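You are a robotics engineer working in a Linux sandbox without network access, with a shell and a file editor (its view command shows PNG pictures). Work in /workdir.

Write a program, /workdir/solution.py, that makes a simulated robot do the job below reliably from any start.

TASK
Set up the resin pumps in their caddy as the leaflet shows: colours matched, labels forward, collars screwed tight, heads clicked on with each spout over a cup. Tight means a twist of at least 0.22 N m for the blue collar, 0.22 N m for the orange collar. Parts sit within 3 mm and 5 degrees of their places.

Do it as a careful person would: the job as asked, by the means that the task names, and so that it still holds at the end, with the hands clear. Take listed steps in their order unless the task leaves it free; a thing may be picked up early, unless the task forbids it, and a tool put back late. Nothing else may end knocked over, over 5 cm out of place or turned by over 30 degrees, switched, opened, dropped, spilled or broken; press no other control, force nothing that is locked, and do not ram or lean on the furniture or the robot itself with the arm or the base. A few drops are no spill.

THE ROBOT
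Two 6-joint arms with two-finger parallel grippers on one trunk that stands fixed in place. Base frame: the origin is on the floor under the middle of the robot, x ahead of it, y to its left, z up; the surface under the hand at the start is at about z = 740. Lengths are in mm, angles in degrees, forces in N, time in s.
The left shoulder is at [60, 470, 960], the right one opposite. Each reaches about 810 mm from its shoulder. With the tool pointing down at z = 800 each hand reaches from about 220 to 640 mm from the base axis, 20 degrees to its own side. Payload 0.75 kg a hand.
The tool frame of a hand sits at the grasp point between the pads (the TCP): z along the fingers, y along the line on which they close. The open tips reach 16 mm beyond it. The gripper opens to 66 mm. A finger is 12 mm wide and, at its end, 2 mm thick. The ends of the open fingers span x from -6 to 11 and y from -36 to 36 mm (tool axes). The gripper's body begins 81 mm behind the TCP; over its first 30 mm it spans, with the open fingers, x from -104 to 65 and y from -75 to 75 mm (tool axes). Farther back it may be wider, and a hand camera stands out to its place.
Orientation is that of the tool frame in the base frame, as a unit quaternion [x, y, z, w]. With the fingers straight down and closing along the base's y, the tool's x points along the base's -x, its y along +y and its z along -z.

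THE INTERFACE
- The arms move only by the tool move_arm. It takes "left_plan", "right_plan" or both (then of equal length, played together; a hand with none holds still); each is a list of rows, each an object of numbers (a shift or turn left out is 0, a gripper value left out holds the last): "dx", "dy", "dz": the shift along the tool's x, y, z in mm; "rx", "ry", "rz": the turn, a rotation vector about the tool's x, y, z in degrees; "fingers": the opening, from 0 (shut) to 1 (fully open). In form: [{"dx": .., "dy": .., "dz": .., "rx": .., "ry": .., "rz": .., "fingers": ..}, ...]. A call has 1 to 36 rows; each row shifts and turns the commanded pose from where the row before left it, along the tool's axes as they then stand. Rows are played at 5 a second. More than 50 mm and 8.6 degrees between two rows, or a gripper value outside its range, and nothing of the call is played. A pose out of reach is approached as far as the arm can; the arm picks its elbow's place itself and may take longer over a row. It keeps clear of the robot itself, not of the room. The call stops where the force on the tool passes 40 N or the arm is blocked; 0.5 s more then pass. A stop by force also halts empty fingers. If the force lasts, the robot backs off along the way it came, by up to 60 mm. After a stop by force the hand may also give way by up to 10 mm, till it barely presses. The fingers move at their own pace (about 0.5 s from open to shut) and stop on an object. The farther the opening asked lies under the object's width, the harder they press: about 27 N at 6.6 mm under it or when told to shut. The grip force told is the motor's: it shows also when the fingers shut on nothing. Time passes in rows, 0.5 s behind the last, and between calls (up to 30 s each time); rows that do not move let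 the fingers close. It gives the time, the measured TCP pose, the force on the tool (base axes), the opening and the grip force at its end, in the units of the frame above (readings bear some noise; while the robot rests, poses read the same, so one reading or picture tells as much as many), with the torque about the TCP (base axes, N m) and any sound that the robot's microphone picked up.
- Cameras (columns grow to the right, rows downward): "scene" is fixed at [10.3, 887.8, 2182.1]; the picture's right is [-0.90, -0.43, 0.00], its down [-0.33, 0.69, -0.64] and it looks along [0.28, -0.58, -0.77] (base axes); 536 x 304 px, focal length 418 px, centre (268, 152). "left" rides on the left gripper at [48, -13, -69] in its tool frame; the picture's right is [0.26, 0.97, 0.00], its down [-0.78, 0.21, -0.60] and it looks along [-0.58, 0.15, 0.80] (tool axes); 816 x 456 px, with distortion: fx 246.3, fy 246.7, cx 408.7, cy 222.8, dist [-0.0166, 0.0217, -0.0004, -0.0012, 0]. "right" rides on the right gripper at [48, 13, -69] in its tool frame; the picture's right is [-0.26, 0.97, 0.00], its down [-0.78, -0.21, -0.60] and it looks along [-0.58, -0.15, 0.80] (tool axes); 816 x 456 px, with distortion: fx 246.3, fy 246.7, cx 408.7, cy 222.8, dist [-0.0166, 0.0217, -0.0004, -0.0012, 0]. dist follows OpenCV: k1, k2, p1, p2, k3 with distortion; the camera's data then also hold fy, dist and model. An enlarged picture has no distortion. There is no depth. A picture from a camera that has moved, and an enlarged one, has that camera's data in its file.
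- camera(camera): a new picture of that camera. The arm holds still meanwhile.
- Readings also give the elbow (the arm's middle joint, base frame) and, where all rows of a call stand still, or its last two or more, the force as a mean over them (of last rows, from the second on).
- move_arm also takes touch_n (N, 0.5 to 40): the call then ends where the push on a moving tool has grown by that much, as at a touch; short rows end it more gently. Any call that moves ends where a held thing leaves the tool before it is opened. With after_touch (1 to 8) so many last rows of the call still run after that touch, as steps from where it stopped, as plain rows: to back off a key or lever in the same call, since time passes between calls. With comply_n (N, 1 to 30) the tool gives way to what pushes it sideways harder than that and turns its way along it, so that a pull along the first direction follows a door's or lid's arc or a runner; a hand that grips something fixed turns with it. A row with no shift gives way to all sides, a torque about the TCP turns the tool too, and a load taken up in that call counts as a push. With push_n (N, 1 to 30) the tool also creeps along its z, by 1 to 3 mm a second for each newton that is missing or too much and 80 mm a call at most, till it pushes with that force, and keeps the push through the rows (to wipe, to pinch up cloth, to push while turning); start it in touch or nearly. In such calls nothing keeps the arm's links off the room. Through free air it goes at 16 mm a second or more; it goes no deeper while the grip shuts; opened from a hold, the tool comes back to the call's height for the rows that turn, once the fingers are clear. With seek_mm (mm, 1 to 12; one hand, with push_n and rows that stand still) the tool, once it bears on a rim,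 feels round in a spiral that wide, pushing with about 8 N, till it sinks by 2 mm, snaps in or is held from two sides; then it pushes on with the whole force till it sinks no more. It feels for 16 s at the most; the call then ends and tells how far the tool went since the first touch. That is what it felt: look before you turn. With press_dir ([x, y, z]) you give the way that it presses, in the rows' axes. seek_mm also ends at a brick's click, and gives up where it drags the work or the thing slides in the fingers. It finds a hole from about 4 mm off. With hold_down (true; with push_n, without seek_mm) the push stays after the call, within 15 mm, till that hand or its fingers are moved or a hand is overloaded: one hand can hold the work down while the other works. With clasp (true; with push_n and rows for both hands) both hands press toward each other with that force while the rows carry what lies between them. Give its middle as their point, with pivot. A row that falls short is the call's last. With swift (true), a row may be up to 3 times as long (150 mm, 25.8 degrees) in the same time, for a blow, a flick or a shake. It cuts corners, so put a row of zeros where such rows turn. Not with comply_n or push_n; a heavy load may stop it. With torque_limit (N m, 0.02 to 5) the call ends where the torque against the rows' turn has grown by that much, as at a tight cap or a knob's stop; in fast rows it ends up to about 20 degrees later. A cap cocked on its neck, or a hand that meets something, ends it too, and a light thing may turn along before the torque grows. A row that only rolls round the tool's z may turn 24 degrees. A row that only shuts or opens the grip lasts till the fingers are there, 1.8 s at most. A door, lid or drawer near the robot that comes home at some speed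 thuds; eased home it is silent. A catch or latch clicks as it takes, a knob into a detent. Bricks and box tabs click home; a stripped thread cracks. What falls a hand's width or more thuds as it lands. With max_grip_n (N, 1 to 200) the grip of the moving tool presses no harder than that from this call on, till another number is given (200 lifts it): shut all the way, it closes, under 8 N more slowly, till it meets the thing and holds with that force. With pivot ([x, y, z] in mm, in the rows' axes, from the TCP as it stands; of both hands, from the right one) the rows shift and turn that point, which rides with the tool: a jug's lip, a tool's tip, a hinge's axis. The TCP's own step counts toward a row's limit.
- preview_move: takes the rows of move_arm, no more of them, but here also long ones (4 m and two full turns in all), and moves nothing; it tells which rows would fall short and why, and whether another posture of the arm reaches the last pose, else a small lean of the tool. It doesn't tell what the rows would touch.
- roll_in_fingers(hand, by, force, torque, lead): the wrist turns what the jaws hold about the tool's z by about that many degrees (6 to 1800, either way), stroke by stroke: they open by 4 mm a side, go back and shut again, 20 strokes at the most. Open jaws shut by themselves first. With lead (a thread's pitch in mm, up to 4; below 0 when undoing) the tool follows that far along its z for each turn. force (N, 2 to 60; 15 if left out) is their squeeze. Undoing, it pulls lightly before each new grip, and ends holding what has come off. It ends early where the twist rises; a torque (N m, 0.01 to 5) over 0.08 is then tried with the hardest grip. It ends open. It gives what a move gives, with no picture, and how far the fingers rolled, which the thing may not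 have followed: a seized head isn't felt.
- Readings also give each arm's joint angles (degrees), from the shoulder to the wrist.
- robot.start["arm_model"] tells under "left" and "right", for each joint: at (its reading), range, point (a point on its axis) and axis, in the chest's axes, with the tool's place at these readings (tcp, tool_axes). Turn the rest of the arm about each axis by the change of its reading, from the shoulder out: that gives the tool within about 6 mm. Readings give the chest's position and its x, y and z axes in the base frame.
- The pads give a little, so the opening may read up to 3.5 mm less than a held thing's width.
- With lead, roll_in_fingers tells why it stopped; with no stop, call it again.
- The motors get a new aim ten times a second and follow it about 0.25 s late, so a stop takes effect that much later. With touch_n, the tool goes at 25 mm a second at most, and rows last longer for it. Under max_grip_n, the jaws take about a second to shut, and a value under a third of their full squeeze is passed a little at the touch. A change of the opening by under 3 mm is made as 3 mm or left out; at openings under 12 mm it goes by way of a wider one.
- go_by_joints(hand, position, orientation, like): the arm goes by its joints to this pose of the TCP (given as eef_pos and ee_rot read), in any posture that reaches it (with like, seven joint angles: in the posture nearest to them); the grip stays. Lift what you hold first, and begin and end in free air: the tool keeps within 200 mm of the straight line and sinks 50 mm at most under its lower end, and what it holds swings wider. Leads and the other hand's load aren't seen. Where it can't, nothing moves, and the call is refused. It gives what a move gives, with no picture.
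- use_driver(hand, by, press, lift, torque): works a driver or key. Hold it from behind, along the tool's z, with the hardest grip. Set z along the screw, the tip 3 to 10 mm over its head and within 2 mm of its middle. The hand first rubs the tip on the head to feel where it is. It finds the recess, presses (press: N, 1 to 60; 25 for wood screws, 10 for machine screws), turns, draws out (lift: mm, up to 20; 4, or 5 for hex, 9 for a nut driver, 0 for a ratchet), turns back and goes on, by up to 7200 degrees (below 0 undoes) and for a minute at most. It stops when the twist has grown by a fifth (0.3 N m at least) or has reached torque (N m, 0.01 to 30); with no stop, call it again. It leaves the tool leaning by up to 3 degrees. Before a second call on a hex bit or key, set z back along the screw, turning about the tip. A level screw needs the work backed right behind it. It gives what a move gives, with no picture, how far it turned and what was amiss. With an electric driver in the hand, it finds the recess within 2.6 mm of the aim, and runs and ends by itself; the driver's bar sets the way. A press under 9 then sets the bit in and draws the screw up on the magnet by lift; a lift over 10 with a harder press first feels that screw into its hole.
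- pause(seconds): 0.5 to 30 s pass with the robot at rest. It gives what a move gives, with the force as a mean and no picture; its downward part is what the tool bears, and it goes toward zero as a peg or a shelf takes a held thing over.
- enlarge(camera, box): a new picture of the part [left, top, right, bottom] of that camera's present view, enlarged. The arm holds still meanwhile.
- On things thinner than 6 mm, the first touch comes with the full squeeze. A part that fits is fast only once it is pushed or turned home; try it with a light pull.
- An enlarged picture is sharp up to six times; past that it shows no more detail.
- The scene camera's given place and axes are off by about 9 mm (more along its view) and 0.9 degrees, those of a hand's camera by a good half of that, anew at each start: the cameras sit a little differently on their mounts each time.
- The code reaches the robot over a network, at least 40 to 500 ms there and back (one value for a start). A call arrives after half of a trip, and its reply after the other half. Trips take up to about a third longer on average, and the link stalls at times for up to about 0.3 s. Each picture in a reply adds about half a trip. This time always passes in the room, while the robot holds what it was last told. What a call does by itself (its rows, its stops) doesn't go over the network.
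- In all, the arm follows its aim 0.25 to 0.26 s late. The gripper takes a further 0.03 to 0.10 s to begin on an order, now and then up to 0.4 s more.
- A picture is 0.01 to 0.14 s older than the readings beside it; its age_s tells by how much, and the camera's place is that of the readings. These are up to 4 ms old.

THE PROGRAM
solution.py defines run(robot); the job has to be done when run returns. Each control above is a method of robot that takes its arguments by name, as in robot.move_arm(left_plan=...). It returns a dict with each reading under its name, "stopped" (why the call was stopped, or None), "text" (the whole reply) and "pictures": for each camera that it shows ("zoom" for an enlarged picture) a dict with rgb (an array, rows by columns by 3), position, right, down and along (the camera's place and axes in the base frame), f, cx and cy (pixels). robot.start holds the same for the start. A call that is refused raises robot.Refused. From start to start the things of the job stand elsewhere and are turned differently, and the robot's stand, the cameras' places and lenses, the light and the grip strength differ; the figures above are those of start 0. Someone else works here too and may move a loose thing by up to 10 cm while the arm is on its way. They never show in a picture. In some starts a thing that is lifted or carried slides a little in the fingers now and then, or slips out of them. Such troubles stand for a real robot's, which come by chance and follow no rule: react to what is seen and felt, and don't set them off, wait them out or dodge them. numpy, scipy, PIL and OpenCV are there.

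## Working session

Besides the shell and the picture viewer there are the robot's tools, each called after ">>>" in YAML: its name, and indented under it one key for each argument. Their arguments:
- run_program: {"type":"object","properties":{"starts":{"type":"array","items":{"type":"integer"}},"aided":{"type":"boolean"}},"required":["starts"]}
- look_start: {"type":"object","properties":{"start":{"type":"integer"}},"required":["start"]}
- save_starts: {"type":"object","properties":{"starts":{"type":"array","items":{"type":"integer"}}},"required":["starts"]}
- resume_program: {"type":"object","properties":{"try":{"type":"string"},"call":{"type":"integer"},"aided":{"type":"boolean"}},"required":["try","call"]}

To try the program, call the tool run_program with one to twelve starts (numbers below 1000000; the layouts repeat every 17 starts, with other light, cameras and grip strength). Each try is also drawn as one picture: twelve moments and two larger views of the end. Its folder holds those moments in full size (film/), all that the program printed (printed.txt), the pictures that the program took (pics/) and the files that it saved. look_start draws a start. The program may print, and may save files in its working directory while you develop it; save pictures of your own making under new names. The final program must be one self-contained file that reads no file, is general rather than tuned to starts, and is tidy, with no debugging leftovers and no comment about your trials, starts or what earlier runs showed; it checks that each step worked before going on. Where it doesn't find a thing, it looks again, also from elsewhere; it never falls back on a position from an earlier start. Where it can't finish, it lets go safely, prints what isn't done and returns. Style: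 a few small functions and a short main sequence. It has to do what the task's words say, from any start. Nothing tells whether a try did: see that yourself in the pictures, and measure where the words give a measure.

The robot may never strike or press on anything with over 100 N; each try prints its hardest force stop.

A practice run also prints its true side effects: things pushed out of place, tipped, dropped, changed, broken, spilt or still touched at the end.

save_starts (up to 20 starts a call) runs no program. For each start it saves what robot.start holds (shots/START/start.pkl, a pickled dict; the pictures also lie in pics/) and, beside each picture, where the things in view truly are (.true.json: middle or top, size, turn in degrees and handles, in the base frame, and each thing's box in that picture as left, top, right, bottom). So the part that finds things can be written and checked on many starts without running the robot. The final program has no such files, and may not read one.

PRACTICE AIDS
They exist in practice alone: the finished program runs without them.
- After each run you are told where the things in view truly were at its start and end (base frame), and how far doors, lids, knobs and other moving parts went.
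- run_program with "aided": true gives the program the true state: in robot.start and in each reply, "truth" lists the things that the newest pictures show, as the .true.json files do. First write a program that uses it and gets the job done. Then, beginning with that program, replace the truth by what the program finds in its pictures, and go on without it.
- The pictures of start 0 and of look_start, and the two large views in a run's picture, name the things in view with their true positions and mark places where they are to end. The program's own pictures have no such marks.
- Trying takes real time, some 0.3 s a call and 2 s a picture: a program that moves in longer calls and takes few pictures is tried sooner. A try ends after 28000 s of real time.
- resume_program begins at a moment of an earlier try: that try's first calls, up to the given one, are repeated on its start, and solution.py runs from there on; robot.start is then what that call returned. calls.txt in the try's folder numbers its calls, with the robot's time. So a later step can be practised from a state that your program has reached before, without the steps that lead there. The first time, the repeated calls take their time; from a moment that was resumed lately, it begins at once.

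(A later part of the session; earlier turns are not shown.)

```bash
cd /workdir; cat src/d_vision.py src/e_find.py
```

```text
# ---------------------------------------------------------------- pictures

# Weights on the logarithms of red, green and blue that grow towards the inside of each colour.
EDGE_WEIGHTS = {"blue": (-1, 0, 1), "orange": (1.6, -1.6, 0), "yellow": (-0.5, 1.5, -1), "wood": (1, 0, -1),
                "white": (0.25, 0.25, 0.25), "dark": (-0.25, -0.25, -0.25), "hole": (-0.25, -0.25, -0.25),
                "finger": (-0.25, -0.25, -0.25)}
GOOD_FIT = 0.55


def ramp(value, low, high):
    return np.clip((value - low) / (high - low), 0, 1)


class Picture:
    """A pinhole picture from a hand camera, kept as logarithms less those of the table's grey."""

    def __init__(self, arm, logs, f, centre, turned=np.eye(4)):
        self.arm, self.logs, self.f, self.centre, self.turned = arm, logs, f, np.array(centre), turned
        self.size = np.array(logs.shape[1::-1])

    def pose(self):
        return self.arm.camera.pose() @ self.turned

    def eye(self):
        return self.pose()[:3, 3]

    def pixels(self, points):
        local = carry(inv(self.pose()), points)
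        return local[:, :2] / np.maximum(local[:, 2:], 5) * self.f + self.centre

    def rays(self, pixels):
        return unit(np.c_[(pixels - self.centre) / self.f, np.ones(len(pixels))]) @ self.pose()[:3, :3].T

    def holds(self, pixels):
        return np.all((pixels > 3) & (pixels < self.size - 4), axis=-1)

    def grid(self, step=1):
        return np.stack(np.meshgrid(*(np.arange(0, n, step) + 0.5 for n in self.size)), -1)

    def sample(self, pixels):
        x, y = np.moveaxis(pixels - 0.5, -1, 0).astype(np.float32)
        return cv2.remap(self.logs, x, y, cv2.INTER_LINEAR, borderMode=cv2.BORDER_REPLICATE)

    def towards(self, spot, pitch, size):
        """A small picture aimed at a spot, with this many mm a pixel there, and where it is valid."""
        local = carry(inv(self.pose()), spot)[0]
        view = Picture(self.arm, np.zeros((size, size)), norm(local) / pitch, (size / 2, size / 2), aligning(UP, local))
        pixels = self.pixels(self.eye() + 100 * view.rays(view.grid(0.5).reshape(-1, 2) - 0.25))
        pixels = pixels.reshape(2 * size, 2 * size, 2)
        view.logs = cv2.resize(self.sample(pixels), (size, size), interpolation=cv2.INTER_AREA)
        return view, self.holds(pixels[::2, ::2])


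def share(logs, colour):
    """How surely pixels show this colour, from 0 to 1."""
    red, yellow, light = logs[..., 0] - logs[..., 1], logs[..., 1] - logs[..., 2], logs.mean(-1)
    dull = ramp(np.abs(red) + np.abs(yellow), 0.42, 0.3)
    if colour == "blue":
        return ramp(-red - yellow, 0.25, 0.45)
    if colour == "orange":
        return ramp(red, 0.43, 0.6)
    if colour == "yellow":
        return ramp(yellow - 2 * red, 0.3, 0.55)
    if colour == "wood":
        return ramp(red + yellow, 0.27, 0.4) * ramp(red, 0.6, 0.45) * ramp(red, 0.08, 0.16)
    if colour == "dark":
        return dull * ramp(light, -0.45, -0.75)
    if colour == "cream":
        return dull * ramp(yellow, 0.03, 0.09) * ramp(light, -1.3, -0.9)
    return dull * ramp(light, -0.5, -0.2)


def logarithms(rgb):
    return np.log(cv2.GaussianBlur(rgb.astype(np.float32), (0, 0), 0.8) + 10)


def table_grey(picture):
    """The commonest dull and light colour over the work area."""
    pixels = picture.grid(4)
    spots = on_level(picture.eye(), picture.rays(pixels.reshape(-1, 2)), TABLE)
    logs = cv2.blur(picture.sample(pixels), (3, 3)).reshape(-1, 3)[in_work_area(spots)]
    logs = logs[(np.ptp(logs, axis=1) < 0.33) & (logs.mean(1) > np.percentile(logs.mean(1), 90) - 0.6)]
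    tints = np.diff(logs)
    tree = cKDTree(tints)
    commonest = tints[tree.query_ball_point(tints, 0.025, return_length=True).argmax()]
    return np.median(logs[tree.query_ball_point(commonest, 0.04)], axis=0)


def on_level(origin, rays, height):
    return origin + rays * (height - origin[2]) / np.minimum(rays[:, 2:], -1e-3)


def in_work_area(points):
    return np.all((points[..., :2] > WORK_AREA[0]) & (points[..., :2] < WORK_AREA[1]), axis=-1)


def photograph(arm, points):
    """An enlarged picture from this hand's camera that takes in these points, as far as it can."""
    view = world.robot.start["pictures"][arm.name]
    whole = Picture(arm, view["rgb"], view["f"], (view["cx"], view["cy"]))
    pixels = whole.pixels(points).clip(0, whole.size)
    zoom = np.clip(((np.ptp(pixels, axis=0) + 16) / whole.size).max(), 1 / 6, 1)
    corner = ((pixels.min(0) + pixels.max(0) - zoom * whole.size) / 2).clip(0, (1 - zoom) * whole.size)
    frame = np.r_[corner, corner + zoom * whole.size].round().astype(int).tolist()
    data = world.robot.enlarge(camera=arm.name, box=frame)["pictures"]["zoom"]
    place = shift(*data["position"])
    place[:3, :3] = Rotation.from_matrix(np.c_[data["right"], data["down"], data["along"]]).as_matrix()
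    arm.note_pose(place @ inv(arm.mount))
    picture = Picture(arm, logarithms(data["rgb"]), data["f"], (data["cx"], data["cy"]))
    if arm.grey is None:
        arm.grey = table_grey(picture)
    picture.logs -= arm.grey
    return picture


def cast(origin, rays, bodies):
    """For each ray: how far it is to the first piece of the (thing, pose) pairs, and that piece's colour."""
    depth, colour = np.full(len(rays), np.inf), np.full(len(rays), "", "U6")
    for thing, T in bodies:
        start, ways = carry(inv(T), origin)[0], rays @ T[:3, :3]
        near = np.flatnonzero(passes(start, ways, thing))
        for piece in thing.pieces if len(near) else ():
            chosen = near[passes(start, ways[near], piece)]
            slope = ways[chosen] @ piece.planes[:, :3].T + 1e-12
            meet = -(piece.planes[:, :3] @ start + piece.planes[:, 3]) / slope
            enter, leave = np.where(slope < 0, meet, 0).max(1), np.where(slope > 0, meet, np.inf).min(1)
            hit = (enter < leave) & (enter > 0) & (enter < depth[chosen])
            depth[chosen[hit]], colour[chosen[hit]] = enter[hit], piece.colour
    return depth, colour


def passes(start, ways, body):
    """Which rays go through the ball around a thing or piece."""
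    offset = body.centre - start
    return np.maximum(ways @ offset, 0) ** 2 > offset @ offset - body.radius ** 2


def posed(things):
    return [(thing, thing.pose()) for thing in things]


# ---------------------------------------------------------------- fitting a model to edges

def outline(picture, thing, T):
    """Samples along the outline of each piece: points of the thing, pixels, normals and colours."""
    hulls = []
    for piece in thing.pieces:
        pixels = picture.pixels(carry(T, piece.corners))
        ring = cv2.convexHull(pixels.astype(np.float32), returnPoints=False)[:, 0]
        edges = pixels[np.roll(ring, -1)] - pixels[ring]
        if piece.colour != "robot":
            hulls.append((piece, ring, edges, np.r_[0, np.cumsum(norm(edges, axis=1) + 1e-9)]))
    step = max(3, sum(hull[3][-1] for hull in hulls) / 700)
    points, normals, colours = [], [], []
    for piece, ring, edges, way in hulls:
        index, part = np.divmod(np.interp(np.arange(step / 2, way[-1], step), way, np.arange(len(way))), 1)
        index, part = index.astype(int), part[:, None]
        points.append(piece.corners[ring[index]] * (1 - part) + piece.corners[np.roll(ring, -1)[index]] * part)
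        normals.append(unit(edges[index, ::-1] * (1, -1)))
        colours += [piece.colour] * len(index)
    points = np.vstack(points)
    return points, picture.pixels(carry(T, points)), np.vstack(normals), np.array(colours)


def visible_outline(picture, thing, T, others):
    """The samples that show as an edge, the colours beyond them, and their share of all such samples."""
    points, pixels, normals, colours = outline(picture, thing, T)
    eye, distance = picture.eye(), norm(carry(T, points) - picture.eye(), axis=1)
    inward, outward = picture.rays(pixels - 1.2 * normals), picture.rays(pixels + 2.5 * normals)
    (inner, inside), (outer, beyond) = cast(eye, inward, [(thing, T)]), cast(eye, outward, [(thing, T)])
    edge = (inside == colours) & (beyond != colours) & (beyond != "robot") & (outer > distance - 1.5)
    shown = edge & picture.holds(pixels)
    for offset in (-5, 0, 5):
        chosen = np.flatnonzero(shown)
        depth, colour = cast(eye, picture.rays(pixels[chosen] + offset * normals[chosen]), others)
        alike = (colour == colours[chosen]) & (depth < outer[chosen]) & (offset > 0)
        shown[chosen[alike | (depth < np.minimum(distance, inner)[chosen] - 2)]] = False
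    return points[shown], pixels[shown], normals[shown], colours[shown], beyond[shown], shown.sum() / max(edge.sum(), 1)


def nearest_edges(picture, pixels, normals, colours, beyond, reach):
    """Along each normal: how far off the best edge of the right kind lies, and how strong it is."""
    offsets = np.arange(-reach - 2, reach + 2.1, 0.5)
    profile = picture.sample(pixels[:, None] + offsets[:, None] * normals[:, None])
    offsets, drop = offsets[3:-3], profile[:, :-6] - profile[:, 6:]
    inner, outer = (np.array([EDGE_WEIGHTS.get(c, (0, 0, 0)) for c in names]) for names in (colours, beyond))
    score = np.einsum("ntc,nc->nt", drop, inner)
    holes, plain = colours == "hole", ~inner.any(1)
    score[holes] = np.maximum(score, -np.einsum("ntc,nc->nt", drop, outer))[holes]
    score[plain] = (np.abs(drop.mean(2)) + 2 * np.abs(drop[..., 0] - drop[..., 2]))[plain]
    best = (score * np.exp(-0.5 * (offsets / reach) ** 2)).argmax(1)
    slope = norm(np.exp(profile[:, :-6]) - np.exp(profile[:, 6:]), axis=2) + 1e-9
    slope *= np.abs(offsets - offsets[best, None]) <= 1.6
    weight = np.maximum(slope - 0.6 * slope.max(1, keepdims=True), 0)
    return weight @ offsets / weight.sum(1), score[np.arange(len(best)), best]


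def edge_slopes(picture, T, points, normals):
    """How far each sample moves along its normal with a twist of the thing."""
    relative = inv(picture.pose()) @ T
    local = carry(relative, points)
    by_shift = np.c_[normals, -(normals * local[:, :2]).sum(1) / local[:, 2]] * picture.f / local[:, 2:]
    by_shift = by_shift @ relative[:3, :3]
    return np.c_[by_shift, np.radians(np.cross(points, by_shift))]


class Fit:
    """A thing's pose as the edges of one picture give it, starting from a guess with that covariance."""

    def __init__(self, picture, thing, guess, covariance):
        self.picture, self.thing, self.T = picture, thing, guess
        others, prior = posed(world.solids(thing)), inv(covariance + np.diag(spread(0.01, 0.01)))
        depth = max(carry(inv(picture.pose()) @ guess, thing.centre)[0, 2], 30)
        blur, reach = max(0.7, 0.25 * picture.f / depth), None
        for _ in range(8):
            points, pixels, normals, *colours, self.seen = visible_outline(picture, thing, self.T, others)
            if len(points) < 20:
                self.quality = self.contrast = self.seen = 0.0
                return
            if reach is None:
                J = edge_slopes(picture, self.T, points, normals)
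                reach = np.clip(2.5 * np.sqrt(((J @ covariance) * J).sum(1).mean()), 4 * blur, 36)
            offset, strength = nearest_edges(picture, pixels, normals, *colours, reach)
            edges, trust = pixels + offset[:, None] * normals, ramp(strength, 0.03, 0.15)
            for step in range(4):
                misfit = ((picture.pixels(carry(self.T, points)) - edges) * normals).sum(1)
                J, scale = edge_slopes(picture, self.T, points, normals), max(blur, reach / (1.5 + step))
                weight = trust / (1 + (misfit / scale) ** 2) ** 2 * min(1, 40 / len(points)) / scale ** 2
                pull = (J.T * weight) @ misfit + prior @ untwist(inv(guess) @ self.T)
                change = -np.linalg.solve((J.T * weight) @ J + prior, pull)
                self.T = self.T @ twist(change)
            misfit = misfit + J @ change
            if reach <= 3 * blur:
                break
            reach = max(3 * blur, reach * 0.62)
        close = 1 / (1 + (misfit / (1.5 * blur)) ** 4)
        self.quality, self.contrast = np.mean(trust * close), np.mean(strength * close)
        Q, self.slopes = np.linalg.qr(J * np.sqrt(weight)[:, None])
        self.misfit, self.relative = Q.T @ (misfit * np.sqrt(weight)), inv(picture.pose()) @ self.T
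        self.noise = np.eye(6) + self.slopes @ np.diag(spread(0.15, 0.1) ** 2) @ self.slopes.T

    def residual(self):
        change = untwist(inv(self.picture.pose() @ self.relative) @ self.thing.pose())
        return self.misfit + self.slopes @ change, self.slopes @ relative_jacobian(self.picture, self.thing)

    def surprise(self):
        """How badly the fit agrees with what is believed: about 6 if it does."""
        misfit, H = self.residual()
        return misfit @ np.linalg.solve(H @ world.covariance @ H.T + self.noise, misfit)


def relative_jacobian(picture, thing):
    return adjoint(inv(thing.pose())) @ (thing.jacobian() - picture.arm.camera.jacobian())


def fit_expected(picture, thing, slack=1.0):
    H = relative_jacobian(picture, thing)
    return Fit(picture, thing, thing.pose(), H @ world.covariance @ H.T + np.diag(spread(slack, slack) ** 2))


def track(picture, thing):
    """Refines what is believed by a thing that shows where it is expected; tells whether it does."""
    fit = fit_expected(picture, thing, 0.5)
    if fit.quality < GOOD_FIT + 0.25 * ramp(fit.seen, 0.3, 0.05) or fit.surprise() > 40:
        return False
    world.fuse(fit.residual, fit.noise)
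    return True


# ---------------------------------------------------------------- finding things

# For each kind: the turn about its z after which it looks the same (0 if round),
# and the ways in which it may lie, as turns about its y and x.
SYMMETRY = {"caddy": 360, "rack": 360, "board": 180,
            "bottle": 90, "pump": 0, "collar": 0, "head": 360, "cup": 0}
LIES = {"bottle": [(0, 0), (90, 0), (62, 0)], "cup": [(0, 0), (83, 0), (180, 0)], "pump": [(95, 0)],
        "collar": [(0, 0), (22, 0), (180, 0), (90, 0)], "head": [(9, 0), (0, 180), (0, 95), (0, -95)]}
FLAT = np.array([25, 25, 0.3, 0.05, 0.05, 10])


def shows(thing):
    """The colours by which a thing is recognised, the most telling first."""
    colours = [piece.colour for piece in thing.pieces if piece.colour not in ("hole", "tube")]
    return sorted(set(colours), key=lambda colour: (colour in ("dark", "white"), colours.index(colour)))


def evidence(picture, valid, thing, distance, step=1):
    """For each pixel and colour of the thing: 1 for it, -1 against it, 0 if other things tell."""
    pixels = picture.grid(step)
    logs, others = picture.sample(pixels), posed(world.solids(thing))
    depth, colour = (a.reshape(pixels.shape[:2]) for a in cast(picture.eye(), picture.rays(pixels.reshape(-1, 2)), others))
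    blind = ~valid | (depth < distance) | np.isin(colour, ("paper", "finger", "robot"))
    coloured = sum(share(logs, other) for other in ("blue", "orange", "yellow")) > 0.4
    layers = []
    for wanted in shows(thing):
        taken = np.isin(colour, (wanted, "cream") if wanted in (*COLOURS, "wood") else wanted)
        hidden = blind | coloured & (wanted in ("cream", "wood"))
        mute = cv2.dilate(np.uint8(taken), np.ones((5, 5))) | cv2.dilate(np.uint8(hidden), np.ones((3, 3)))
        layers.append((2 * share(logs, wanted) - 1) * (mute == 0))
    return np.float32(np.dstack(layers))


def likely_spots(picture, thing, near=None):
    """Places on the table where the thing's colour shows and nothing known explains it."""
    pixels, eye = picture.grid(4), picture.eye()
    level = TABLE + min(thing.centre[2], 40)
    spots = on_level(eye, picture.rays(pixels.reshape(-1, 2)), level).reshape(*pixels.shape[:2], 3)
    distance = norm(spots - eye, axis=2)
    wanted = in_work_area(spots) & (distance < 800)
    if near is not None:
        wanted &= norm(spots - near, axis=2) < 110 + thing.radius
    votes = evidence(picture, wanted, thing, distance - 60, 4)[..., 0]
    chosen = cv2.medianBlur(votes, 3) > 0.2
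    spots, areas, found = spots[chosen], (4 * distance[chosen] / picture.f) ** 2, []
    while len(found) < 6 and areas.sum() > 0:
        trials = spots[areas > 0][::np.count_nonzero(areas) // 150 + 1]
        weights = areas * (norm(trials[:, None] - spots, axis=2) < thing.radius)
        weights = weights[weights.sum(1).argmax()]
        if weights.sum() < min(0.1 * thing.radius ** 2, 300):
            break
        found.append(weights @ spots / weights.sum())
        areas = areas * (norm(spots - found[-1], axis=1) > 0.9 * thing.radius)
    return found


def stencil(view, thing, T):
    """The thing's colours in this view with a rim of opposite sign, cut to size, and the cut's corner."""
    colours, canvas = shows(thing), np.zeros(view.size[::-1], np.uint8)
    ends = np.cumsum([len(piece.corners) for piece in thing.pieces])
    pixels = np.split(np.int32(16 * (view.pixels(carry(T, thing.corners)) - 0.5).clip(-500, 500)), ends[:-1])
    eye = carry(inv(T), view.eye())[0]
    for piece, corners in zip(thing.pieces, pixels):
        if piece.colour in colours:
            cv2.fillConvexPoly(canvas, cv2.convexHull(corners), colours.index(piece.colour) + 1, shift=4)
        elif piece.colour == "hole" and thing.kind != "head" and (eye[2] - piece.centre[2]) * (piece.centre[2] - 1) > 0:
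            cv2.fillConvexPoly(canvas, cv2.convexHull(corners), 9, shift=4)
    x, y, width, height = cv2.boundingRect(cv2.dilate(canvas, np.ones((7, 7))))
    canvas, layers, weights = canvas[y:y + height, x:x + width], [], []
    for index in range(len(colours)):
        inside = np.uint8(canvas == index + 1)
        rim = cv2.dilate(inside, np.ones((7, 7))) * (canvas != index + 1) * (canvas != 9)
        layers.append(inside / max(inside.sum(), 1) * 0.6 - rim / max(rim.sum(), 1) * 0.4)
        weights.append(np.sqrt(inside.sum() + 1))
    return np.float32(np.dstack(layers) * weights / sum(weights)), (x, y)


def lies(thing):
    """The thing turned every way in which it may lie about its most telling part, and that part's height."""
    telling = np.vstack([piece.corners for piece in thing.pieces if piece.colour == shows(thing)[0]])
    for number, (pitch, roll) in enumerate(LIES.get(thing.kind, [(0, 0)])):
        R = turn("y", pitch) @ turn("x", roll) @ shift(*-ball_around(telling)[0])
        period = 360 if pitch % 180 else SYMMETRY[thing.kind]
        for yaw in range(0, period or 1, 30 if thing.kind == "collar" else 10):
            yield number, turn("z", yaw) @ R, TABLE + 4 * (thing.kind in LIES) - carry(R, thing.corners)[:, 2].min()


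def guesses(picture, thing, spot):
    """For each way of lying, the poses near a spot that match the colours best: (score, pose)."""
    view, valid = picture.towards(spot, thing.radius / 26, 104)
    eye = view.eye()
    votes, found = evidence(view, valid, thing, norm(spot - eye) - min(thing.radius, 30)), []
    for number, R, height in lies(thing):
        middle = on_level(eye, unit(spot - eye)[None], height)
        kernel, corner = stencil(view, thing, shift(*middle[0]) @ R)
        _, score, _, place = cv2.minMaxLoc(cv2.matchTemplate(votes, kernel, cv2.TM_CCORR))
        middle = on_level(eye, view.rays(view.centre + [np.subtract(place, corner)]), height)
        found.append((score, number, shift(*middle[0]) @ R))
    best = []
    for score, number, T in sorted(found, key=lambda guess: -guess[0]):
        rivals = [other for _, kind, other in best if kind == number]
        if len(rivals) < 2 and all(abs(wrap(yaw_of(T @ inv(other)))) > 35 for other in rivals):
            best.append((score, number, T))
    return [(score, T) for score, _, T in best]


def match(picture, thing, T):
    """How well the colours agree with this pose, from -1 to 1, and how much of it they can tell."""
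    middle = carry(T, thing.centre)[0]
    view, valid = picture.towards(middle, thing.radius / 36, 96)
    votes = evidence(view, valid, thing, norm(middle - view.eye()) - min(thing.radius, 30))
    kernel, (x, y) = stencil(view, thing, T)
    votes = votes[y:y + kernel.shape[0], x:x + kernel.shape[1]]
    told = (np.abs(kernel) * (votes != 0)).sum()
    return (kernel * votes).sum() / (told + 0.05), told


def discover(picture, thing, near=None):
    """The best fit of the thing anywhere in the picture, or near a point; None if none is convincing."""
    found = [guess for spot in likely_spots(picture, thing, near) for guess in guesses(picture, thing, spot)]
    found.sort(key=lambda guess: -guess[0])
    size = thing.radius / 12
    doubt = np.diag(spread(2 + size, 7 if thing.kind in LIES else 3) ** 2)
    best, most = None, 0.6
    for score, T in found[:6]:
        if score > max(0.25, found[0][0] - 0.25):
            fit = Fit(picture, thing, Fit(picture, thing, T, doubt).T, doubt / 2)
            agreement, told = match(picture, thing, fit.T)
            fit.merit = fit.quality * np.sqrt(max(agreement, 0)) * min(1, 0.3 + fit.seen, 0.3 + told)
            if fit.merit > most and fit.quality > GOOD_FIT and plausible(thing, fit.T):
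                best, most = fit, fit.merit
    return best


def plausible(thing, T):
    """Whether a thing at T would rest on the table or something low, as far as heights are known."""
    return abs(carry(T, thing.corners)[:, 2].min() - TABLE - 5) < 30


def likeness(thing, T, wanted):
    """Of the poses that look the same as T, the one turned most like wanted."""
    relative, period = inv(T) @ wanted, SYMMETRY[thing.kind]
    angle = np.degrees(np.arctan2(relative[1, 0] - relative[0, 1], relative[0, 0] + relative[1, 1]))
    return T @ turn("z", period * round(angle / period) if period else angle)


def adopt(fit):
    """Believes a discovered fit: as a refinement if it agrees with what was believed, else afresh."""
    picture, thing = fit.picture, fit.thing
    if thing.known:
        again = Fit(picture, thing, likeness(thing, fit.T, thing.pose()), np.diag(spread(1, 1) ** 2))
        if again.quality > GOOD_FIT and again.surprise() < 40:
            return world.fuse(again.residual, again.noise)
    if thing.kind in LIES:
        thing.put(fit.T, spread(15, 15), thing.parent if thing.parent in world.arms else None)
    else:
        thing.put(shift(*fit.T[:2, 3], TABLE) @ turn("z", yaw_of(fit.T)), FLAT)
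    thing.labels[:] = 0
    world.fuse(fit.residual, fit.noise)


def busyness(picture):
    """Where a picture shows edges that no known thing explains: from -0.5 to 0.5, and 0 where it cannot tell."""
    steps = sum(np.abs(cv2.Sobel(picture.logs, -1, *order)).max(2) for order in ((1, 0), (0, 1)))
    pixels = picture.grid(4)
    hit = cast(picture.eye(), picture.rays(pixels.reshape(-1, 2)), posed(world.solids()))[1] != ""
    hit = cv2.dilate(np.uint8(hit).reshape(pixels.shape[:2]), np.ones((3, 3)))
    return np.pad(((ramp(steps, 0.08, 0.3) - 0.5) * (1 - cv2.resize(hit, tuple(picture.size))))[1:-1, 1:-1], 1)


def place_leaflet(leaflet, picture):
    """Stands the leaflet where its face shows print, its border an edge and its surroundings neither."""
    across, up = combos(np.linspace(-16, 16, 33) / 14, np.linspace(-12, 12, 25) / 10)
    corner, top, side = leaflet.corners[[0, 2, 4]]
    points = corner + np.outer(across + 1, side - corner) / 2 + np.outer(up + 1, top - corner) / 2
    out = np.maximum(np.abs(across), np.abs(up)).round(2)
    weights = np.select([out > 1, out == 1], [-1.2, 2.0], 0.3)
    busy, draw = busyness(picture), np.random.default_rng(0)
    bounds = (650, -300, -125), (980, 200, -55)
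    trials = draw.uniform(*bounds, (3000, 3))
    for blur in (6, 4, 2.5, 1.5, 0.8):
        places = carry(shift(*trials.T[:2], TABLE) @ turn("z", trials[:, 2]), points).reshape(-1, 3)
        x, y = picture.pixels(places).clip(0, picture.size - 1).astype(int).T
        score = cv2.GaussianBlur(busy, (0, 0), blur)[y, x].reshape(len(trials), -1) @ weights
        best = trials[np.argsort(-score)[:60]]
        trials = np.clip(np.repeat(best, 20, 0) + draw.normal(size=(1200, 3)) * (2, 2, 0.5) * blur, *bounds)
    if score.max() > 60:
        leaflet.put(shift(*best[0, :2], TABLE) @ turn("z", best[0, 2]), np.zeros(6))
```

```bash
cd /workdir; cat src/f_plan.py src/g_look.py
```

```text
# ---------------------------------------------------------------- reach and clearance

@functools.cache
def hand_balls(side, opening):
    """Balls (x, y, z, radius) that cover a hand; the fingertips may come closer to things than the rest."""
    balls = []
    for piece in hand_pieces(side, opening):
        gap, radius = (7, -2) if piece.colour == "finger" else (24, 8)
        balls += [(*point, radius) for point in piece.skin(gap)]
    return np.array(balls)


class Room:
    """What one arm has to keep clear of, leaving out the things named."""

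    def __init__(self, arm, *without):
        self.arm = arm
        things = world.solids(arm.hand, arm.held, *without)
        clouds = [carry(thing.pose(), thing.cloud) for thing in things] + [np.zeros((1, 3))]
        if arm.other().hand in things:
            forearm = lathe([(30, 0), (30, FOREARM + 30)], "robot", FLANGE, 8).skin(20)
            clouds.append(carry(arm.other().links(arm.other().joints())[2], forearm))
        self.tree = cKDTree(np.vstack(clouds), balanced_tree=False, compact_nodes=False)
        surveyed = all(thing.known for thing in world.all("rack", "bottle"))
        self.floor = TABLE if surveyed else TABLE + 165

    def gaps(self, points, radii=0.0, limit=40.0):
        """The least clearance, up to limit, of each stack of balls."""
        near = self.tree.query(points, distance_upper_bound=limit + np.max(radii))[0]
        x, y, z = np.moveaxis(points, -1, 0)
        fixed = np.minimum(np.minimum(z - self.floor, 720 - np.abs(y)), np.maximum(x - STAND_FRONT, z - STAND_TOP))
        return np.minimum((np.minimum(near, fixed) - radii).min(-1), limit)

    def clearance(self, q, opening, load=None, limit=40.0):
        """The clearance of the arm, and of a load given as points in the tool frame, at each q."""
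        links, balls = self.arm.links(q), hand_balls(self.arm.side, round(opening))
        if load is not None:
            balls = np.vstack([balls, np.c_[load, np.ones(len(load))]])
        forearm = carry(links[2], np.linspace((0, 0, 0), (FOREARM, 0, 0), 7))
        return np.minimum(self.gaps(carry(links[-1], balls[:, :3]), balls[:, 3], limit), self.gaps(forearm, 45, limit))


def load_points(thing, in_hand):
    return carry(in_hand, thing.cloud[::len(thing.cloud) // 150 + 1]) if thing else None


def strain(q):
    """How awkward a posture is for fine work: 0 at ease, infinite where it will not do."""
    room = np.minimum(q - JOINT_LIMITS[0], JOINT_LIMITS[1] - q).min(-1)
    bend = np.abs(q[..., 4])
    cost = ramp(room, 25, 0) * 2 + ramp(bend, 35, 12) * 2 + ramp(q[..., 2], 55, 22) * 2 + ramp(np.abs(q[..., 3]), 60, 170)
    return np.where((room > 0) & (bend > 12) & (q[..., 2] > 22), cost, np.inf)


def travel(a, b):
    return norm((a - b) * (1, 1, 1, 0.7, 0.7, 0.5), axis=-1)


def postures(arm, *stages):
    """For stacks of poses that follow each other closely: the best joint angles of each, and their strain."""
    q = np.array([[arm.inverse(T, bend) for T in stages] for bend in (1, -1)])
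    cost = strain(q).max(1)
    cost[np.abs(np.diff(q, axis=1)).max((1, 3), initial=0) > 60] = np.inf
    best, each = cost.argmin(0), np.arange(cost.shape[1])
    return np.swapaxes(q[best, :, each], 0, 1), cost[best, each]


def joint_path(stops):
    """Joint angles along straight lines through the stops; while the wrist is almost straight, only its bend changes."""
    corners, bend = [stops[0]], np.eye(6)[4]
    for a, b in zip(stops, stops[1:]):
        if a[4] * b[4] < 0 or min(abs(a[4]), abs(b[4])) < 10:
            before, after = np.maximum(np.abs([a[4], b[4]]) - 10, 1e-6)
            middle = a + (b - a) * before / (before + after)
            corners += [middle + bend * (np.clip(end[4], -10, 10) - middle[4]) for end in (a, b)]
        corners.append(b)
    return np.vstack([np.linspace(a, b, int(travel(a, b) / 1.5) + 2)[1:] for a, b in zip(corners, corners[1:])])


def hanging(arm):
    """Whether the hand holds a bottle upright by its neck, so that it would swing if the hand tipped."""
    bottle = arm.held
    return bottle and bottle.kind == "bottle" and norm(carry(bottle.local, BOTTLE_WEIGHT)) > 45 and bottle.pose()[2, 2] > 0.8


def levelled(arm, path):
    """The path with the tool turned about its grasp point so that what it holds stays upright; None if it cannot be."""
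    poses = arm.forward(path)
    for T in poses:
        T[:3, :3] = aligning(T[:3, :3] @ arm.held.local[:3, 2], UP)[:3, :3] @ T[:3, :3]
    level = arm.inverse(poses, np.sign(path[:, 4]))
    steps = np.abs(np.diff(np.vstack([path[0], level, path[-1]]), axis=0))
    return level if np.all(steps < 8) and np.all((level > JOINT_LIMITS[0]) & (level < JOINT_LIMITS[1])) else None


def route(arm, goal, opening):
    """Joint angles that lead clear of everything to goal, rising on the way where that is needed."""
    start, room = arm.joints(), Room(arm)
    load = load_points(arm.held, arm.held and arm.held.local)
    raised = [np.array([0, -lift, 0.3 * lift, 0, 0, 0]) for lift in (0, 6, 14, 26, 42)]
    vias = sorted(([start + a, goal + b] for a in raised for b in raised),
                  key=lambda via: travel(via[0], start) + travel(via[1], goal))
    scatter = np.random.default_rng(0).normal(size=(150, 2, 6)) * (14, 14, 18, 25, 25, 25)
    vias += list(np.array([start, goal]) + raised[2] + scatter)

    def clearance(q):
        swung = arm.forward(q)[:, None, :3, 3] - np.outer((60, 95), UP)
        return np.minimum(room.clearance(q, opening, load, 25), room.gaps(swung, 30) if hanging(arm) else 25)

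    ends = clearance(np.array([start, goal]))
    for level, margin, via in itertools.product((True, False)[not hanging(arm):], (22, 10), vias):
        path = joint_path(np.vstack([start, np.clip(via, *JOINT_LIMITS), goal]))
        path = levelled(arm, path) if level else path
        if path is not None:
            need = np.minimum(np.minimum(ends[0] + travel(path, start) - 4, ends[1] + travel(path, goal) - 4), margin)
            if all(np.all(clearance(path[k::5]) >= need[k::5]) for k in range(min(5, len(path)))):
                return path
    raise Trouble(f"no clear way for the {arm.name} arm")


def follow_range(arm, room, poses, posture, opening):
    """The joint angles for as many of these tool poses as the arm can go through from a posture."""
    path = arm.inverse(poses, np.sign(posture[4]))
    good = np.isfinite(strain(path)) & (np.abs(np.diff(np.vstack([posture, path]), axis=0)).max(1) < 25)
    path = path[:np.r_[good, False].argmin()]
    return path[:np.r_[room.clearance(path, opening) > 6, False].argmin()] if len(path) else path


def go(arm, goal, opening=None):
    """Moves to these joint angles; the fingers keep their grip, or take this opening on the way."""
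    for _ in range(3):
        path = route(arm, goal, max(arm.opening, opening or 0))
        stopped = follow(arm, path, *((28, 6.5) if arm.held else (40, 8.2)), opening=opening)
        if stopped:
            raise Trouble(f"the {arm.name} arm was stopped: {stopped}")
        if travel(arm.joints(), goal) < 12:
            return
    raise Trouble(f"the {arm.name} arm did not get there")


def park(arm):
    goal = arm.inverse(shift(270, 480 * arm.side, 1000) @ turn("y", 180), 1)
    if travel(arm.joints(), goal) > 10:
        go(arm, goal)


def viewpoints(arm, target, distance, slant, unlike=(), thing=None):
    """Postures that show target from about this distance and slant, unlike the directions named: each (cost, posture) beats the last."""
    heading, tilt, roll, far = combos(range(0, 360, 20), (3, 18, 32, 46, 60, 72), range(0, 360, 30), (1, 1.3, 1.7, 2.3))
    sight = shift(*target) @ turn("z", heading) @ turn("y", 180 - tilt) @ turn("z", roll) @ shift(z=-distance * far)
    (q,), cost = postures(arm, sight @ turn("x", -22) @ inv(arm.camera.local))
    cost = cost / 2 + np.abs(tilt - slant) / 15 + (far - 1) * 3 + travel(q, arm.joints()) / 70
    for direction in unlike:
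        cost += 4 * ramp(angle_between(sight[:, :3, 2], direction), 50, 0)
    idle = () if arm.other().held else (arm.other().hand,)
    room, load = Room(arm, *idle), load_points(arm.held, arm.held and arm.held.local)
    marks = thing.marks(30) if thing else np.array([target])
    others, least = posed(world.solids(thing, arm.held, arm.hand, *idle)), np.inf
    for k in np.argsort(cost):
        if cost[k] < least and room.clearance(q[k], FULL_OPENING, load) > 25:
            eye = sight[k, :3, 3]
            hidden = np.mean(cast(eye, unit(marks - eye), others)[0] < norm(marks - eye, axis=1) - 8)
            if cost[k] + 6 * hidden < least:
                least = cost[k] + 6 * hidden
                yield least, q[k]


# ---------------------------------------------------------------- looking

SEARCH_SPOTS = [(540, -70), (480, -330), (500, 160), (440, -480), (630, 200), (610, -400), (400, 280),
                (330, -80), (300, -320), (300, 150), (640, -200), (560, 380), (300, -520), (580, -560)]


def by_nearness(point):
    return sorted(world.arms, key=lambda arm: norm(arm.shoulder - point))


def make_way(arm):
    """Takes the other arm aside, unless it holds something."""
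    if not arm.other().held:
        try:
            park(arm.other())
        except Trouble:
            if not arm.held:
                park(arm)
                park(arm.other())


def look(arms, target, *wishes):
    """Brings the camera that is best placed to look at a target, the first arm's if it is about as good; gives that arm."""
    choices = [(cost + 2.5 * rank, q, arm) for rank, arm in enumerate(arms) for cost, q in viewpoints(arm, target, *wishes)]
    if not choices:
        raise Trouble("no camera can get a view")
    _, q, arm = min(choices, key=lambda choice: choice[0])
    make_way(arm)
    go(arm, q, FULL_OPENING)
    return arm


def find_fingers(arm):
    """Learns how the camera sits on its mount from where the fingers show."""
    picture = photograph(arm, carry(arm.pose(), combos((-25, 25), (-55, 55), (-25, 25)).T))
    starts = arm.pose() @ shift(*combos(*[(-7, 0, 7)] * 3))
    fit = max((Fit(picture, arm.hand, T, np.diag(spread(3, 0.4) ** 2)) for T in starts), key=lambda fit: fit.contrast)
    if fit.quality > 0.7:
        world.fuse(fit.residual, fit.noise)
    return fit.quality > 0.7


def read_label(picture, bottle):
    """Counts, for each face that shows, the points that are blue, orange or blank."""
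    x, z = combos(np.linspace(-19, 19, 7), np.linspace(34, 85, 9))
    eye, others = picture.eye(), posed(world.solids(bottle))
    for face in range(4):
        T = bottle.pose() @ turn("z", 90 * face)
        points = carry(T, np.c_[x, np.full(len(x), -28), z])
        pixels, rays = picture.pixels(points), unit(points - eye)
        shown = picture.holds(pixels) & (rays @ T[:3, 1] > 0.2) & (cast(eye, rays, others)[0] > norm(points - eye, axis=1))
        votes = [share(picture.sample(pixels[None])[0], colour)[shown].sum() for colour in COLOURS]
        bottle.labels[face] += votes + [shown.sum() - sum(votes)]


def confirm(picture, thing):
    """Tells whether a thing shows where it is believed to be, and learns what the picture tells of it."""
    found = track(picture, thing)
    if found and thing.kind == "bottle":
        read_label(picture, thing)
    return found


def refit(picture, thing):
    """Finds a thing that has slid or tipped a little from where it is believed to be."""
    changes, pivot = np.vstack([np.zeros(6), np.diag(spread(7, 18)), -np.diag(spread(7, 18))]), thing.pivot()
    if thing.parent in world.arms:
        changes = np.vstack([changes, np.outer((-50, -40, -30, -9, 9, 30, 40, 50), np.eye(6)[4])])
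    starts = [thing.pose() @ pivot @ twist(change) @ inv(pivot) for change in changes]
    fit = max((Fit(picture, thing, T, thing.covariance(spread(4, 7))) for T in starts), key=lambda fit: fit.quality)
    if fit.quality < GOOD_FIT + 0.12 or match(picture, thing, fit.T)[0] < 0.3:
        return False
    thing.put(fit.T, spread(6, 8), thing.parent)
    world.fuse(fit.residual, fit.noise)
    return True


def recognise(arm, thing):
    """Looks at a thing from where the arm stands, and round about if it has moved; tells whether it was found."""
    picture = photograph(arm, thing.marks(100, 12))
    if confirm(picture, thing) or thing.kind in LIES and refit(picture, thing):
        return True
    fit = discover(photograph(arm, thing.marks(100, 110)), thing, thing.middle())
    if fit:
        adopt(fit)
    return bool(fit) and confirm(photograph(arm, thing.marks(100, 12)), thing)


def view(thing, slant, directions, arms=None):
    """Looks at a thing from another direction than those listed and adds it to them; tells whether it was found."""
    arm = look(arms or by_nearness(thing.middle()), thing.middle(), 130 + thing.radius, slant, directions, thing)
    directions.append(thing.middle() - arm.camera.pose()[:3, 3])
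    return recognise(arm, thing)


def scan(spot, things, slant):
    """Looks over the table round a spot for these things; gives places where their colours show unexplained."""
    arm = look(by_nearness(spot), spot, 330, slant)
    picture = photograph(arm, spot + combos((-150, 150), (-150, 150), (0, 90)).T)
    for thing in world.all("caddy", "rack", "board"):
        if thing.known:
            track(picture, thing)
    for thing in things:
        fit = not thing.known and discover(picture, thing)
        if fit:
            adopt(fit)
            confirm(picture, thing)
    return [lead for thing in things if not thing.known for lead in likely_spots(picture, thing)[:1]]


def search(*things, near=None, count=40):
    """Looks over the table, from one place after another and closer at what may be them, till these things are found."""
    spots = [np.array([*spot, TABLE + 10]) for spot in SEARCH_SPOTS]
    if near is not None:
        spots = sorted(spots + [np.r_[near[:2], TABLE + 10]], key=lambda spot: norm(spot - near))
    agenda, followed = [(spot, slant) for slant in (15, 45) for spot in spots], []
    for _ in range(count):
        if agenda and not all(thing.known for thing in things):
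            spot, slant = agenda.pop(0)
            with contextlib.suppress(Trouble):
                for lead in scan(spot, things, slant):
                    tried = sum(norm(lead - other) < 70 for other in followed)
                    if tried < 2:
                        followed.append(lead)
                        agenda.insert(1 + 3 * tried, (lead, 20 + 25 * tried))
    missing = [str(thing) for thing in things if not thing.known]
    if missing:
        raise Trouble("cannot find the " + ", ".join(missing))


def sight(thing, views, arms):
    """Looks at a thing till it has been seen from so many sides; tells whether it was seen at all."""
    directions, found = [], 0
    for slant in (15, 45, 35, 25, 50)[:views + 2]:
        found += found < views and view(thing, slant, directions, arms)
    return found > 0


def locate(thing, views=2, arms=None):
    """Makes sure where a thing is; if it is gone, looks where it may have dropped into, and then everywhere."""
    if thing.known and sight(thing, views, arms):
        return
    if thing.fast:
        raise Trouble(f"cannot make out the {thing}")
    last = thing.middle() if thing.middle()[2] > TABLE else None
    for base, local in thing.seats.items():
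        thing.put(base.pose() @ local, spread(3, 3), base)
        if sight(thing, views, arms):
            return
    for _ in range(3):
        thing.known = False
        search(thing, near=last)
        if sight(thing, views, arms):
            return
    thing.known = False
    raise Trouble(f"cannot make out the {thing}")


def find_leaflet(leaflet):
    for y in (-100, 0, -200):
        if not leaflet.known:
            spot = np.array([740, y, TABLE + 60])
            arm = look(world.arms[::-1], spot, 470, 55, [(0.3, 1, -0.7), (0.3, -1, -0.7)])
            place_leaflet(leaflet, photograph(arm, spot + combos((-150, 300), (-400, 400), (-60, 260)).T))


def survey():
    """Finds everything on the table, and learns the errors of both arms from the caddy."""
    caddy, rack, (left, right) = world.one("caddy"), world.one("rack"), world.arms
    for arm in world.arms:
        park(arm)
        for y in (350, 250, 150):
            if find_fingers(arm):
                break
            look([arm], np.array([300, y * arm.side, TABLE]), 330, 10)
    for arm in (right, left):
        locate(caddy, 4, [arm])
    locate(rack, 1)
    rack.shape(rack_pieces())
    for pump in world.all("pump"):
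        pump.seats[rack] = shift(*RACK_HOLE[pump.colour])
        pump.put(rack.pose() @ pump.seats[rack], spread(1.5, 1.5))
    find_leaflet(world.one("leaflet"))
    loose = world.all("bottle", "collar", "head", "cup")
    search(*loose)
    with contextlib.suppress(Trouble):
        search(world.one("board"), near=world.all("bottle")[0].middle(), count=5)
    for thing in sorted(loose, key=lambda thing: thing.middle()[1]):
        locate(thing, 1)
```

```bash
cd /workdir; cat src/h_grip.py
```

```text
# ---------------------------------------------------------------- choosing grips

# Where each kind may be pinched: height on its axis, width, step between the headings that suit, and a cost.
GRIP_SITES = {"bottle": [(119, 27.4, 15, 0.0), (80, 56, 90, 1.0), (55, 56, 90, 1.0)],
              "pump": [(9, 14, 15, 0.0), (27, 8, 15, 0.3)],
              "collar": [(10, 35.7, 15, 0.0)],
              "head": [(19, 26, 15, 0.0), (4, 17, 15, 0.5)],
              "cup": [(31, 35, 15, 0.0), (16, 32, 15, 0.5)]}
SQUEEZE = {"caddy": 200, "bottle": 200, "pump": 200, "collar": 200, "head": 200, "cup": 6}
HEADINGS = np.arange(0, 360, 15)
BACK_OFF = 45.0


def opening_for(width):
    return min(width + 20, FULL_OPENING)


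def depth_inside(pieces, points):
    """How deep the deepest of the points lies in the pieces; below 0 if all are outside."""
    return max(-(points @ piece.planes[:, :3].T + piece.planes[:, 3]).max(1).min() for piece in pieces)


class Grips:
    """Tool poses in a thing's frame, by heading about its axis and by kind of grip, with widths and costs."""

    def __init__(self, poses, widths, costs=0.0, headings=HEADINGS):
        self.poses = turn("z", headings)[:, None] @ poses
        self.widths, self.costs = np.array(widths), costs + np.zeros(self.poses.shape[:2])

    def one(self, grip):
        return self.poses[grip], self.widths[grip[1]]


@functools.cache
def grips_on(thing):
    """The grips in which the fingers touch nothing of the thing but the place they pinch."""
    kinds = [(*site, lean, short) for site in GRIP_SITES[thing.kind] for lean in range(-180, 180, 10) for short in (0, 5, 10)]
    height, width, step, cost, lean, short = np.transpose(kinds)
    grips = Grips(shift(z=height) @ turn("y", 180 + lean) @ shift(z=-short), width, cost + (short / 10) ** 2)
    hands = {width: hand_pieces(1, width + 5) + hand_pieces(-1, width + 5)[4:5] for width in set(width)}
    period = (SYMMETRY[thing.kind] or 15) // 15
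    for heading, kind in itertools.product(range(period), range(len(kinds))):
        if HEADINGS[heading] % step[kind] or depth_inside(hands[width[kind]], carry(inv(grips.poses[heading, kind]), thing.cloud)) > -1.6:
            grips.costs[heading::period, kind] = np.inf
    return grips


class Options:
    """What it costs one arm to take a thing at pose T, or to leave it there, with each of the grips."""

    def __init__(self, arm, thing, T, rise, grips=None):
        self.arm, self.T, self.grips, self.room = arm, T, grips or grips_on(thing), Room(arm, thing, arm.other().hand)
        self.costs, self.checked = self.grips.costs.copy(), set()
        self.q, usable = np.zeros((3, *self.costs.shape, 6)), np.isfinite(self.costs)
        tool = T @ self.grips.poses[usable]
        self.q[:, usable], cost = postures(arm, tool @ shift(z=-BACK_OFF), tool, shift(z=rise) @ tool)
        self.costs[usable] += cost
        if thing.kind == "bottle":
            self.costs[usable] += 6 * ramp(norm((tool[:, :3, 3] - carry(T, BOTTLE_WEIGHT))[:, :2], axis=1), 15, 55)

    def check(self, grip):
        """Adds to a grip's cost for want of clearance; tells whether that was done before."""
        if grip in self.checked:
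            return True
        self.checked.add(grip)
        back, at, up = self.q[:, grip[0], grip[1]]
        opening = opening_for(self.grips.widths[grip[1]])
        gap = self.room.clearance(at, opening, limit=16)
        if gap > 4:
            gap = min(gap, self.room.clearance(np.array([back, (back + at) / 2, (at + up) / 2, up]), opening, limit=16).min())
        self.costs[grip] += 3 * ramp(gap, 16, 4) ** 2 if gap > 4 else np.inf
        return False

    def ranked(self):
        """The usable grips, the cheapest first."""
        given = np.zeros(self.costs.shape)
        while np.isfinite((self.costs + given).min()):
            grip = np.unravel_index((self.costs + given).argmin(), given.shape)
            if self.check(grip):
                given[grip] = np.inf
                yield grip


def detour(a, b):
    """What it costs to carry something from one posture to another, more so if the wrist bends over."""
    return np.nan_to_num(ramp(travel(a, b), 90, 270) + 2.5 * (a[..., 4] * b[..., 4] < 0))


def best_pair(take, leave, extra):
    """The cheapest grip for both taking and leaving a thing, given the extra cost of each heading it may end in."""
    turns = np.flatnonzero(np.isfinite(extra))
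    ahead = (turns[:, None] + np.arange(len(HEADINGS))) % len(HEADINGS)
    extra = extra[turns, None, None] + detour(take.q[2], leave.q[2][ahead])
    while len(turns):
        totals = take.costs + leave.costs[ahead] + extra
        index, heading, kind = np.unravel_index(totals.argmin(), totals.shape)
        if not np.isfinite(totals.min()):
            break
        if take.check((heading, kind)) and leave.check((ahead[index, heading], kind)):
            return totals.min(), (heading, kind)
    return np.inf, None


@functools.cache
def swept_hand(side, width):
    """The pieces of a hand as it closes on this width, and points on them."""
    pairs = zip(hand_pieces(side, width), hand_pieces(side, opening_for(width)))
    pieces = [Piece(np.vstack([shut.corners, wide.corners]), shut.colour) for shut, wide in pairs]
    return pieces, np.vstack([piece.skin(4 if piece.colour == "finger" else 16) for piece in pieces])


def hand_gap(giver, first, second):
    """How far apart two hands stay that hold one thing; each grip is a pose and a width."""
    pieces, points = swept_hand(giver.side, first[1])[0], swept_hand(-giver.side, second[1])[1]
    points = carry(inv(first[0]) @ second[0], points)
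    fingers = [piece for piece in pieces if piece.colour == "finger"]
    return min(-depth_inside(fingers, points), -depth_inside([p for p in pieces if p not in fingers], points) - 6)


def best_handover(take, leave, extra):
    """The cheapest pair of grips for one hand to take a thing and the other to leave it: cost and both grips."""
    firsts, ends = list(itertools.islice(take.ranked(), 250)), list(itertools.islice(leave.ranked(), 250))
    seconds = {}
    for (heading, kind), turned in itertools.product(ends, np.flatnonzero(np.isfinite(extra))):
        grip = ((heading - turned) % len(HEADINGS), kind)
        seconds[grip] = min(seconds.get(grip, np.inf), leave.costs[heading, kind] + extra[turned])
    best = (np.inf, None, None)
    if firsts and seconds:
        ways = take.grips.poses[tuple(np.transpose(firsts))][:, :3, 2], leave.grips.poses[tuple(np.transpose(list(seconds)))][:, :3, 2]
        facing = angle_between(ways[0][:, None], ways[1])
        costs = np.add.outer([take.costs[grip] for grip in firsts], list(seconds.values())) + 6 * ramp(facing, 130, 60) ** 2
        for i, j in zip(*np.unravel_index(np.argsort(costs, axis=None)[:4000], costs.shape)):
            if costs[i, j] >= best[0]:
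                break
            first, second = firsts[i], list(seconds)[j]
            gap = hand_gap(take.arm, take.grips.one(first), leave.grips.one(second))
            if gap > 3 and costs[i, j] + 2 * ramp(gap, 9, 3) < best[0]:
                best = (costs[i, j] + 2 * ramp(gap, 9, 3), first, second)
    return best


# ---------------------------------------------------------------- planning a transfer

REST_SPOTS = [(245, 55), (250, 120), (330, 70), (490, -90), (260, -220), (260, 220), (270, -320), (520, -160)]
LIFT = {"bottle": 45, "pump": 135, "collar": 40, "head": 40, "cup": 30}


class Place:
    """Where a thing is to go: a pose on a base (None for the table), and the extra cost of each heading.

    The heights are those above it at which to stop and look; below the last but 10 mm, the fit gets tight.
    """

    def __init__(self, thing, base, local, heights, extra=None):
        self.thing, self.base, self.local, self.heights, self.extra = thing, base, local, heights, extra
        if extra is None:
            self.extra = np.where((HEADINGS == 0) | (SYMMETRY[thing.kind] == 0), 0, np.inf)

    def pose(self):
        return self.base.pose() @ self.local if self.base else self.local

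    def options(self):
        return [Options(arm, self.thing, self.pose(), self.heights[0]) for arm in world.arms]


def rest_places(thing, goal=None):
    """Free places where the thing can stand, each costed by the way on from there to a goal."""
    if thing.kind == "pump":
        places = [(world.one("rack"), shift(*RACK_HOLE[thing.colour]), (140, 26))]
    else:
        room, radius = Room(world.arms[0], thing, world.arms[1].hand), norm(thing.corners[:, :2], axis=1).max()
        places = [(None, shift(*spot, TABLE), (30, 10)) for spot in REST_SPOTS
                  if room.tree.query((*spot, TABLE + 10))[0] > radius + 12]
    for where in places:
        place = Place(thing, *where, np.full(len(HEADINGS), 3.0))
        for turned in range(len(HEADINGS) if goal else 0):
            extra = np.roll(goal.extra, turned)
            place.extra[turned] += min(best_pair(*pair, extra)[0] for pair in zip(goal.options, place.options))
        yield place


def plan_transfer(thing, goal):
    """The best first leg towards a place: its cost, the first hand's options and grip, the second hand's grip or None, and its end."""
    takes = [Options(arm, thing, thing.pose(), LIFT[thing.kind]) for arm in world.arms]
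    plans = [(np.inf, None, None, None, None)]

    def carrying(place):
        for take, leave in zip(takes, place.options):
            cost, grip = best_pair(take, leave, place.extra)
            plans.append((cost, take, grip, None, place))

    def passing(place):
        for take, leave in zip(takes, place.options[::-1]):
            cost, grip, second = best_handover(take, leave, place.extra)
            plans.append((cost + 6, take, grip, second, place))

    def least():
        return min(plans, key=lambda plan: plan[0])

    if goal:
        carrying(goal)
    if least()[0] > 4.5:
        rests = [place for place in rest_places(thing, goal) if norm(place.pose()[:3, 3] - thing.pose()[:3, 3]) > 30]
        for place in rests:
            carrying(place)
        if least()[0] > 8 and goal:
            passing(goal)
        for place in sorted(rests, key=lambda place: place.extra.min())[:3]:
            if least()[0] > 8 + place.extra.min():
                passing(place)
    return least()


def meeting(giver, thing, grip):
    """The postures in which one hand offers the thing and the other waits short of this grip on it."""
    turns = np.zeros((1500, 4, 4)) + np.eye(4)
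    turns[:, :3, :3] = Rotation.random(len(turns), random_state=0).as_matrix()
    spots = np.random.default_rng(0).uniform((280, -70, 960), (400, 70, 1050), (len(turns), 3))
    poses, taker, back = shift(*spots.T) @ turns, giver.other(), shift(z=-BACK_OFF)
    giving, first = postures(giver, poses @ inv(thing.local), poses @ inv(thing.local) @ back)
    taking, second = postures(taker, poses @ grip @ back, poses @ grip)
    apart = (giver.links(giving[0])[3] - taker.links(taking[1])[3])[:, 1, 3] * giver.side
    cost = first + second + 4 * ramp(apart, 300, 100) + travel(giving[0], giver.joints()) / 100
    if thing.kind == "bottle":
        cost += angle_between(poses[:, :3, 2], UP) / 15
    rooms = Room(giver, taker.hand), Room(taker, giver.hand, thing)
    for k in np.argsort(cost)[:np.isfinite(cost).sum()]:
        if (rooms[0].clearance(giving[:, k], giver.opening, load_points(thing, thing.local)).min() > 25
                and rooms[1].clearance(taking[:, k], FULL_OPENING).min() > 25):
            return giving[0, k], taking[0, k]
    raise Trouble(f"the hands cannot meet over the {thing}")
```

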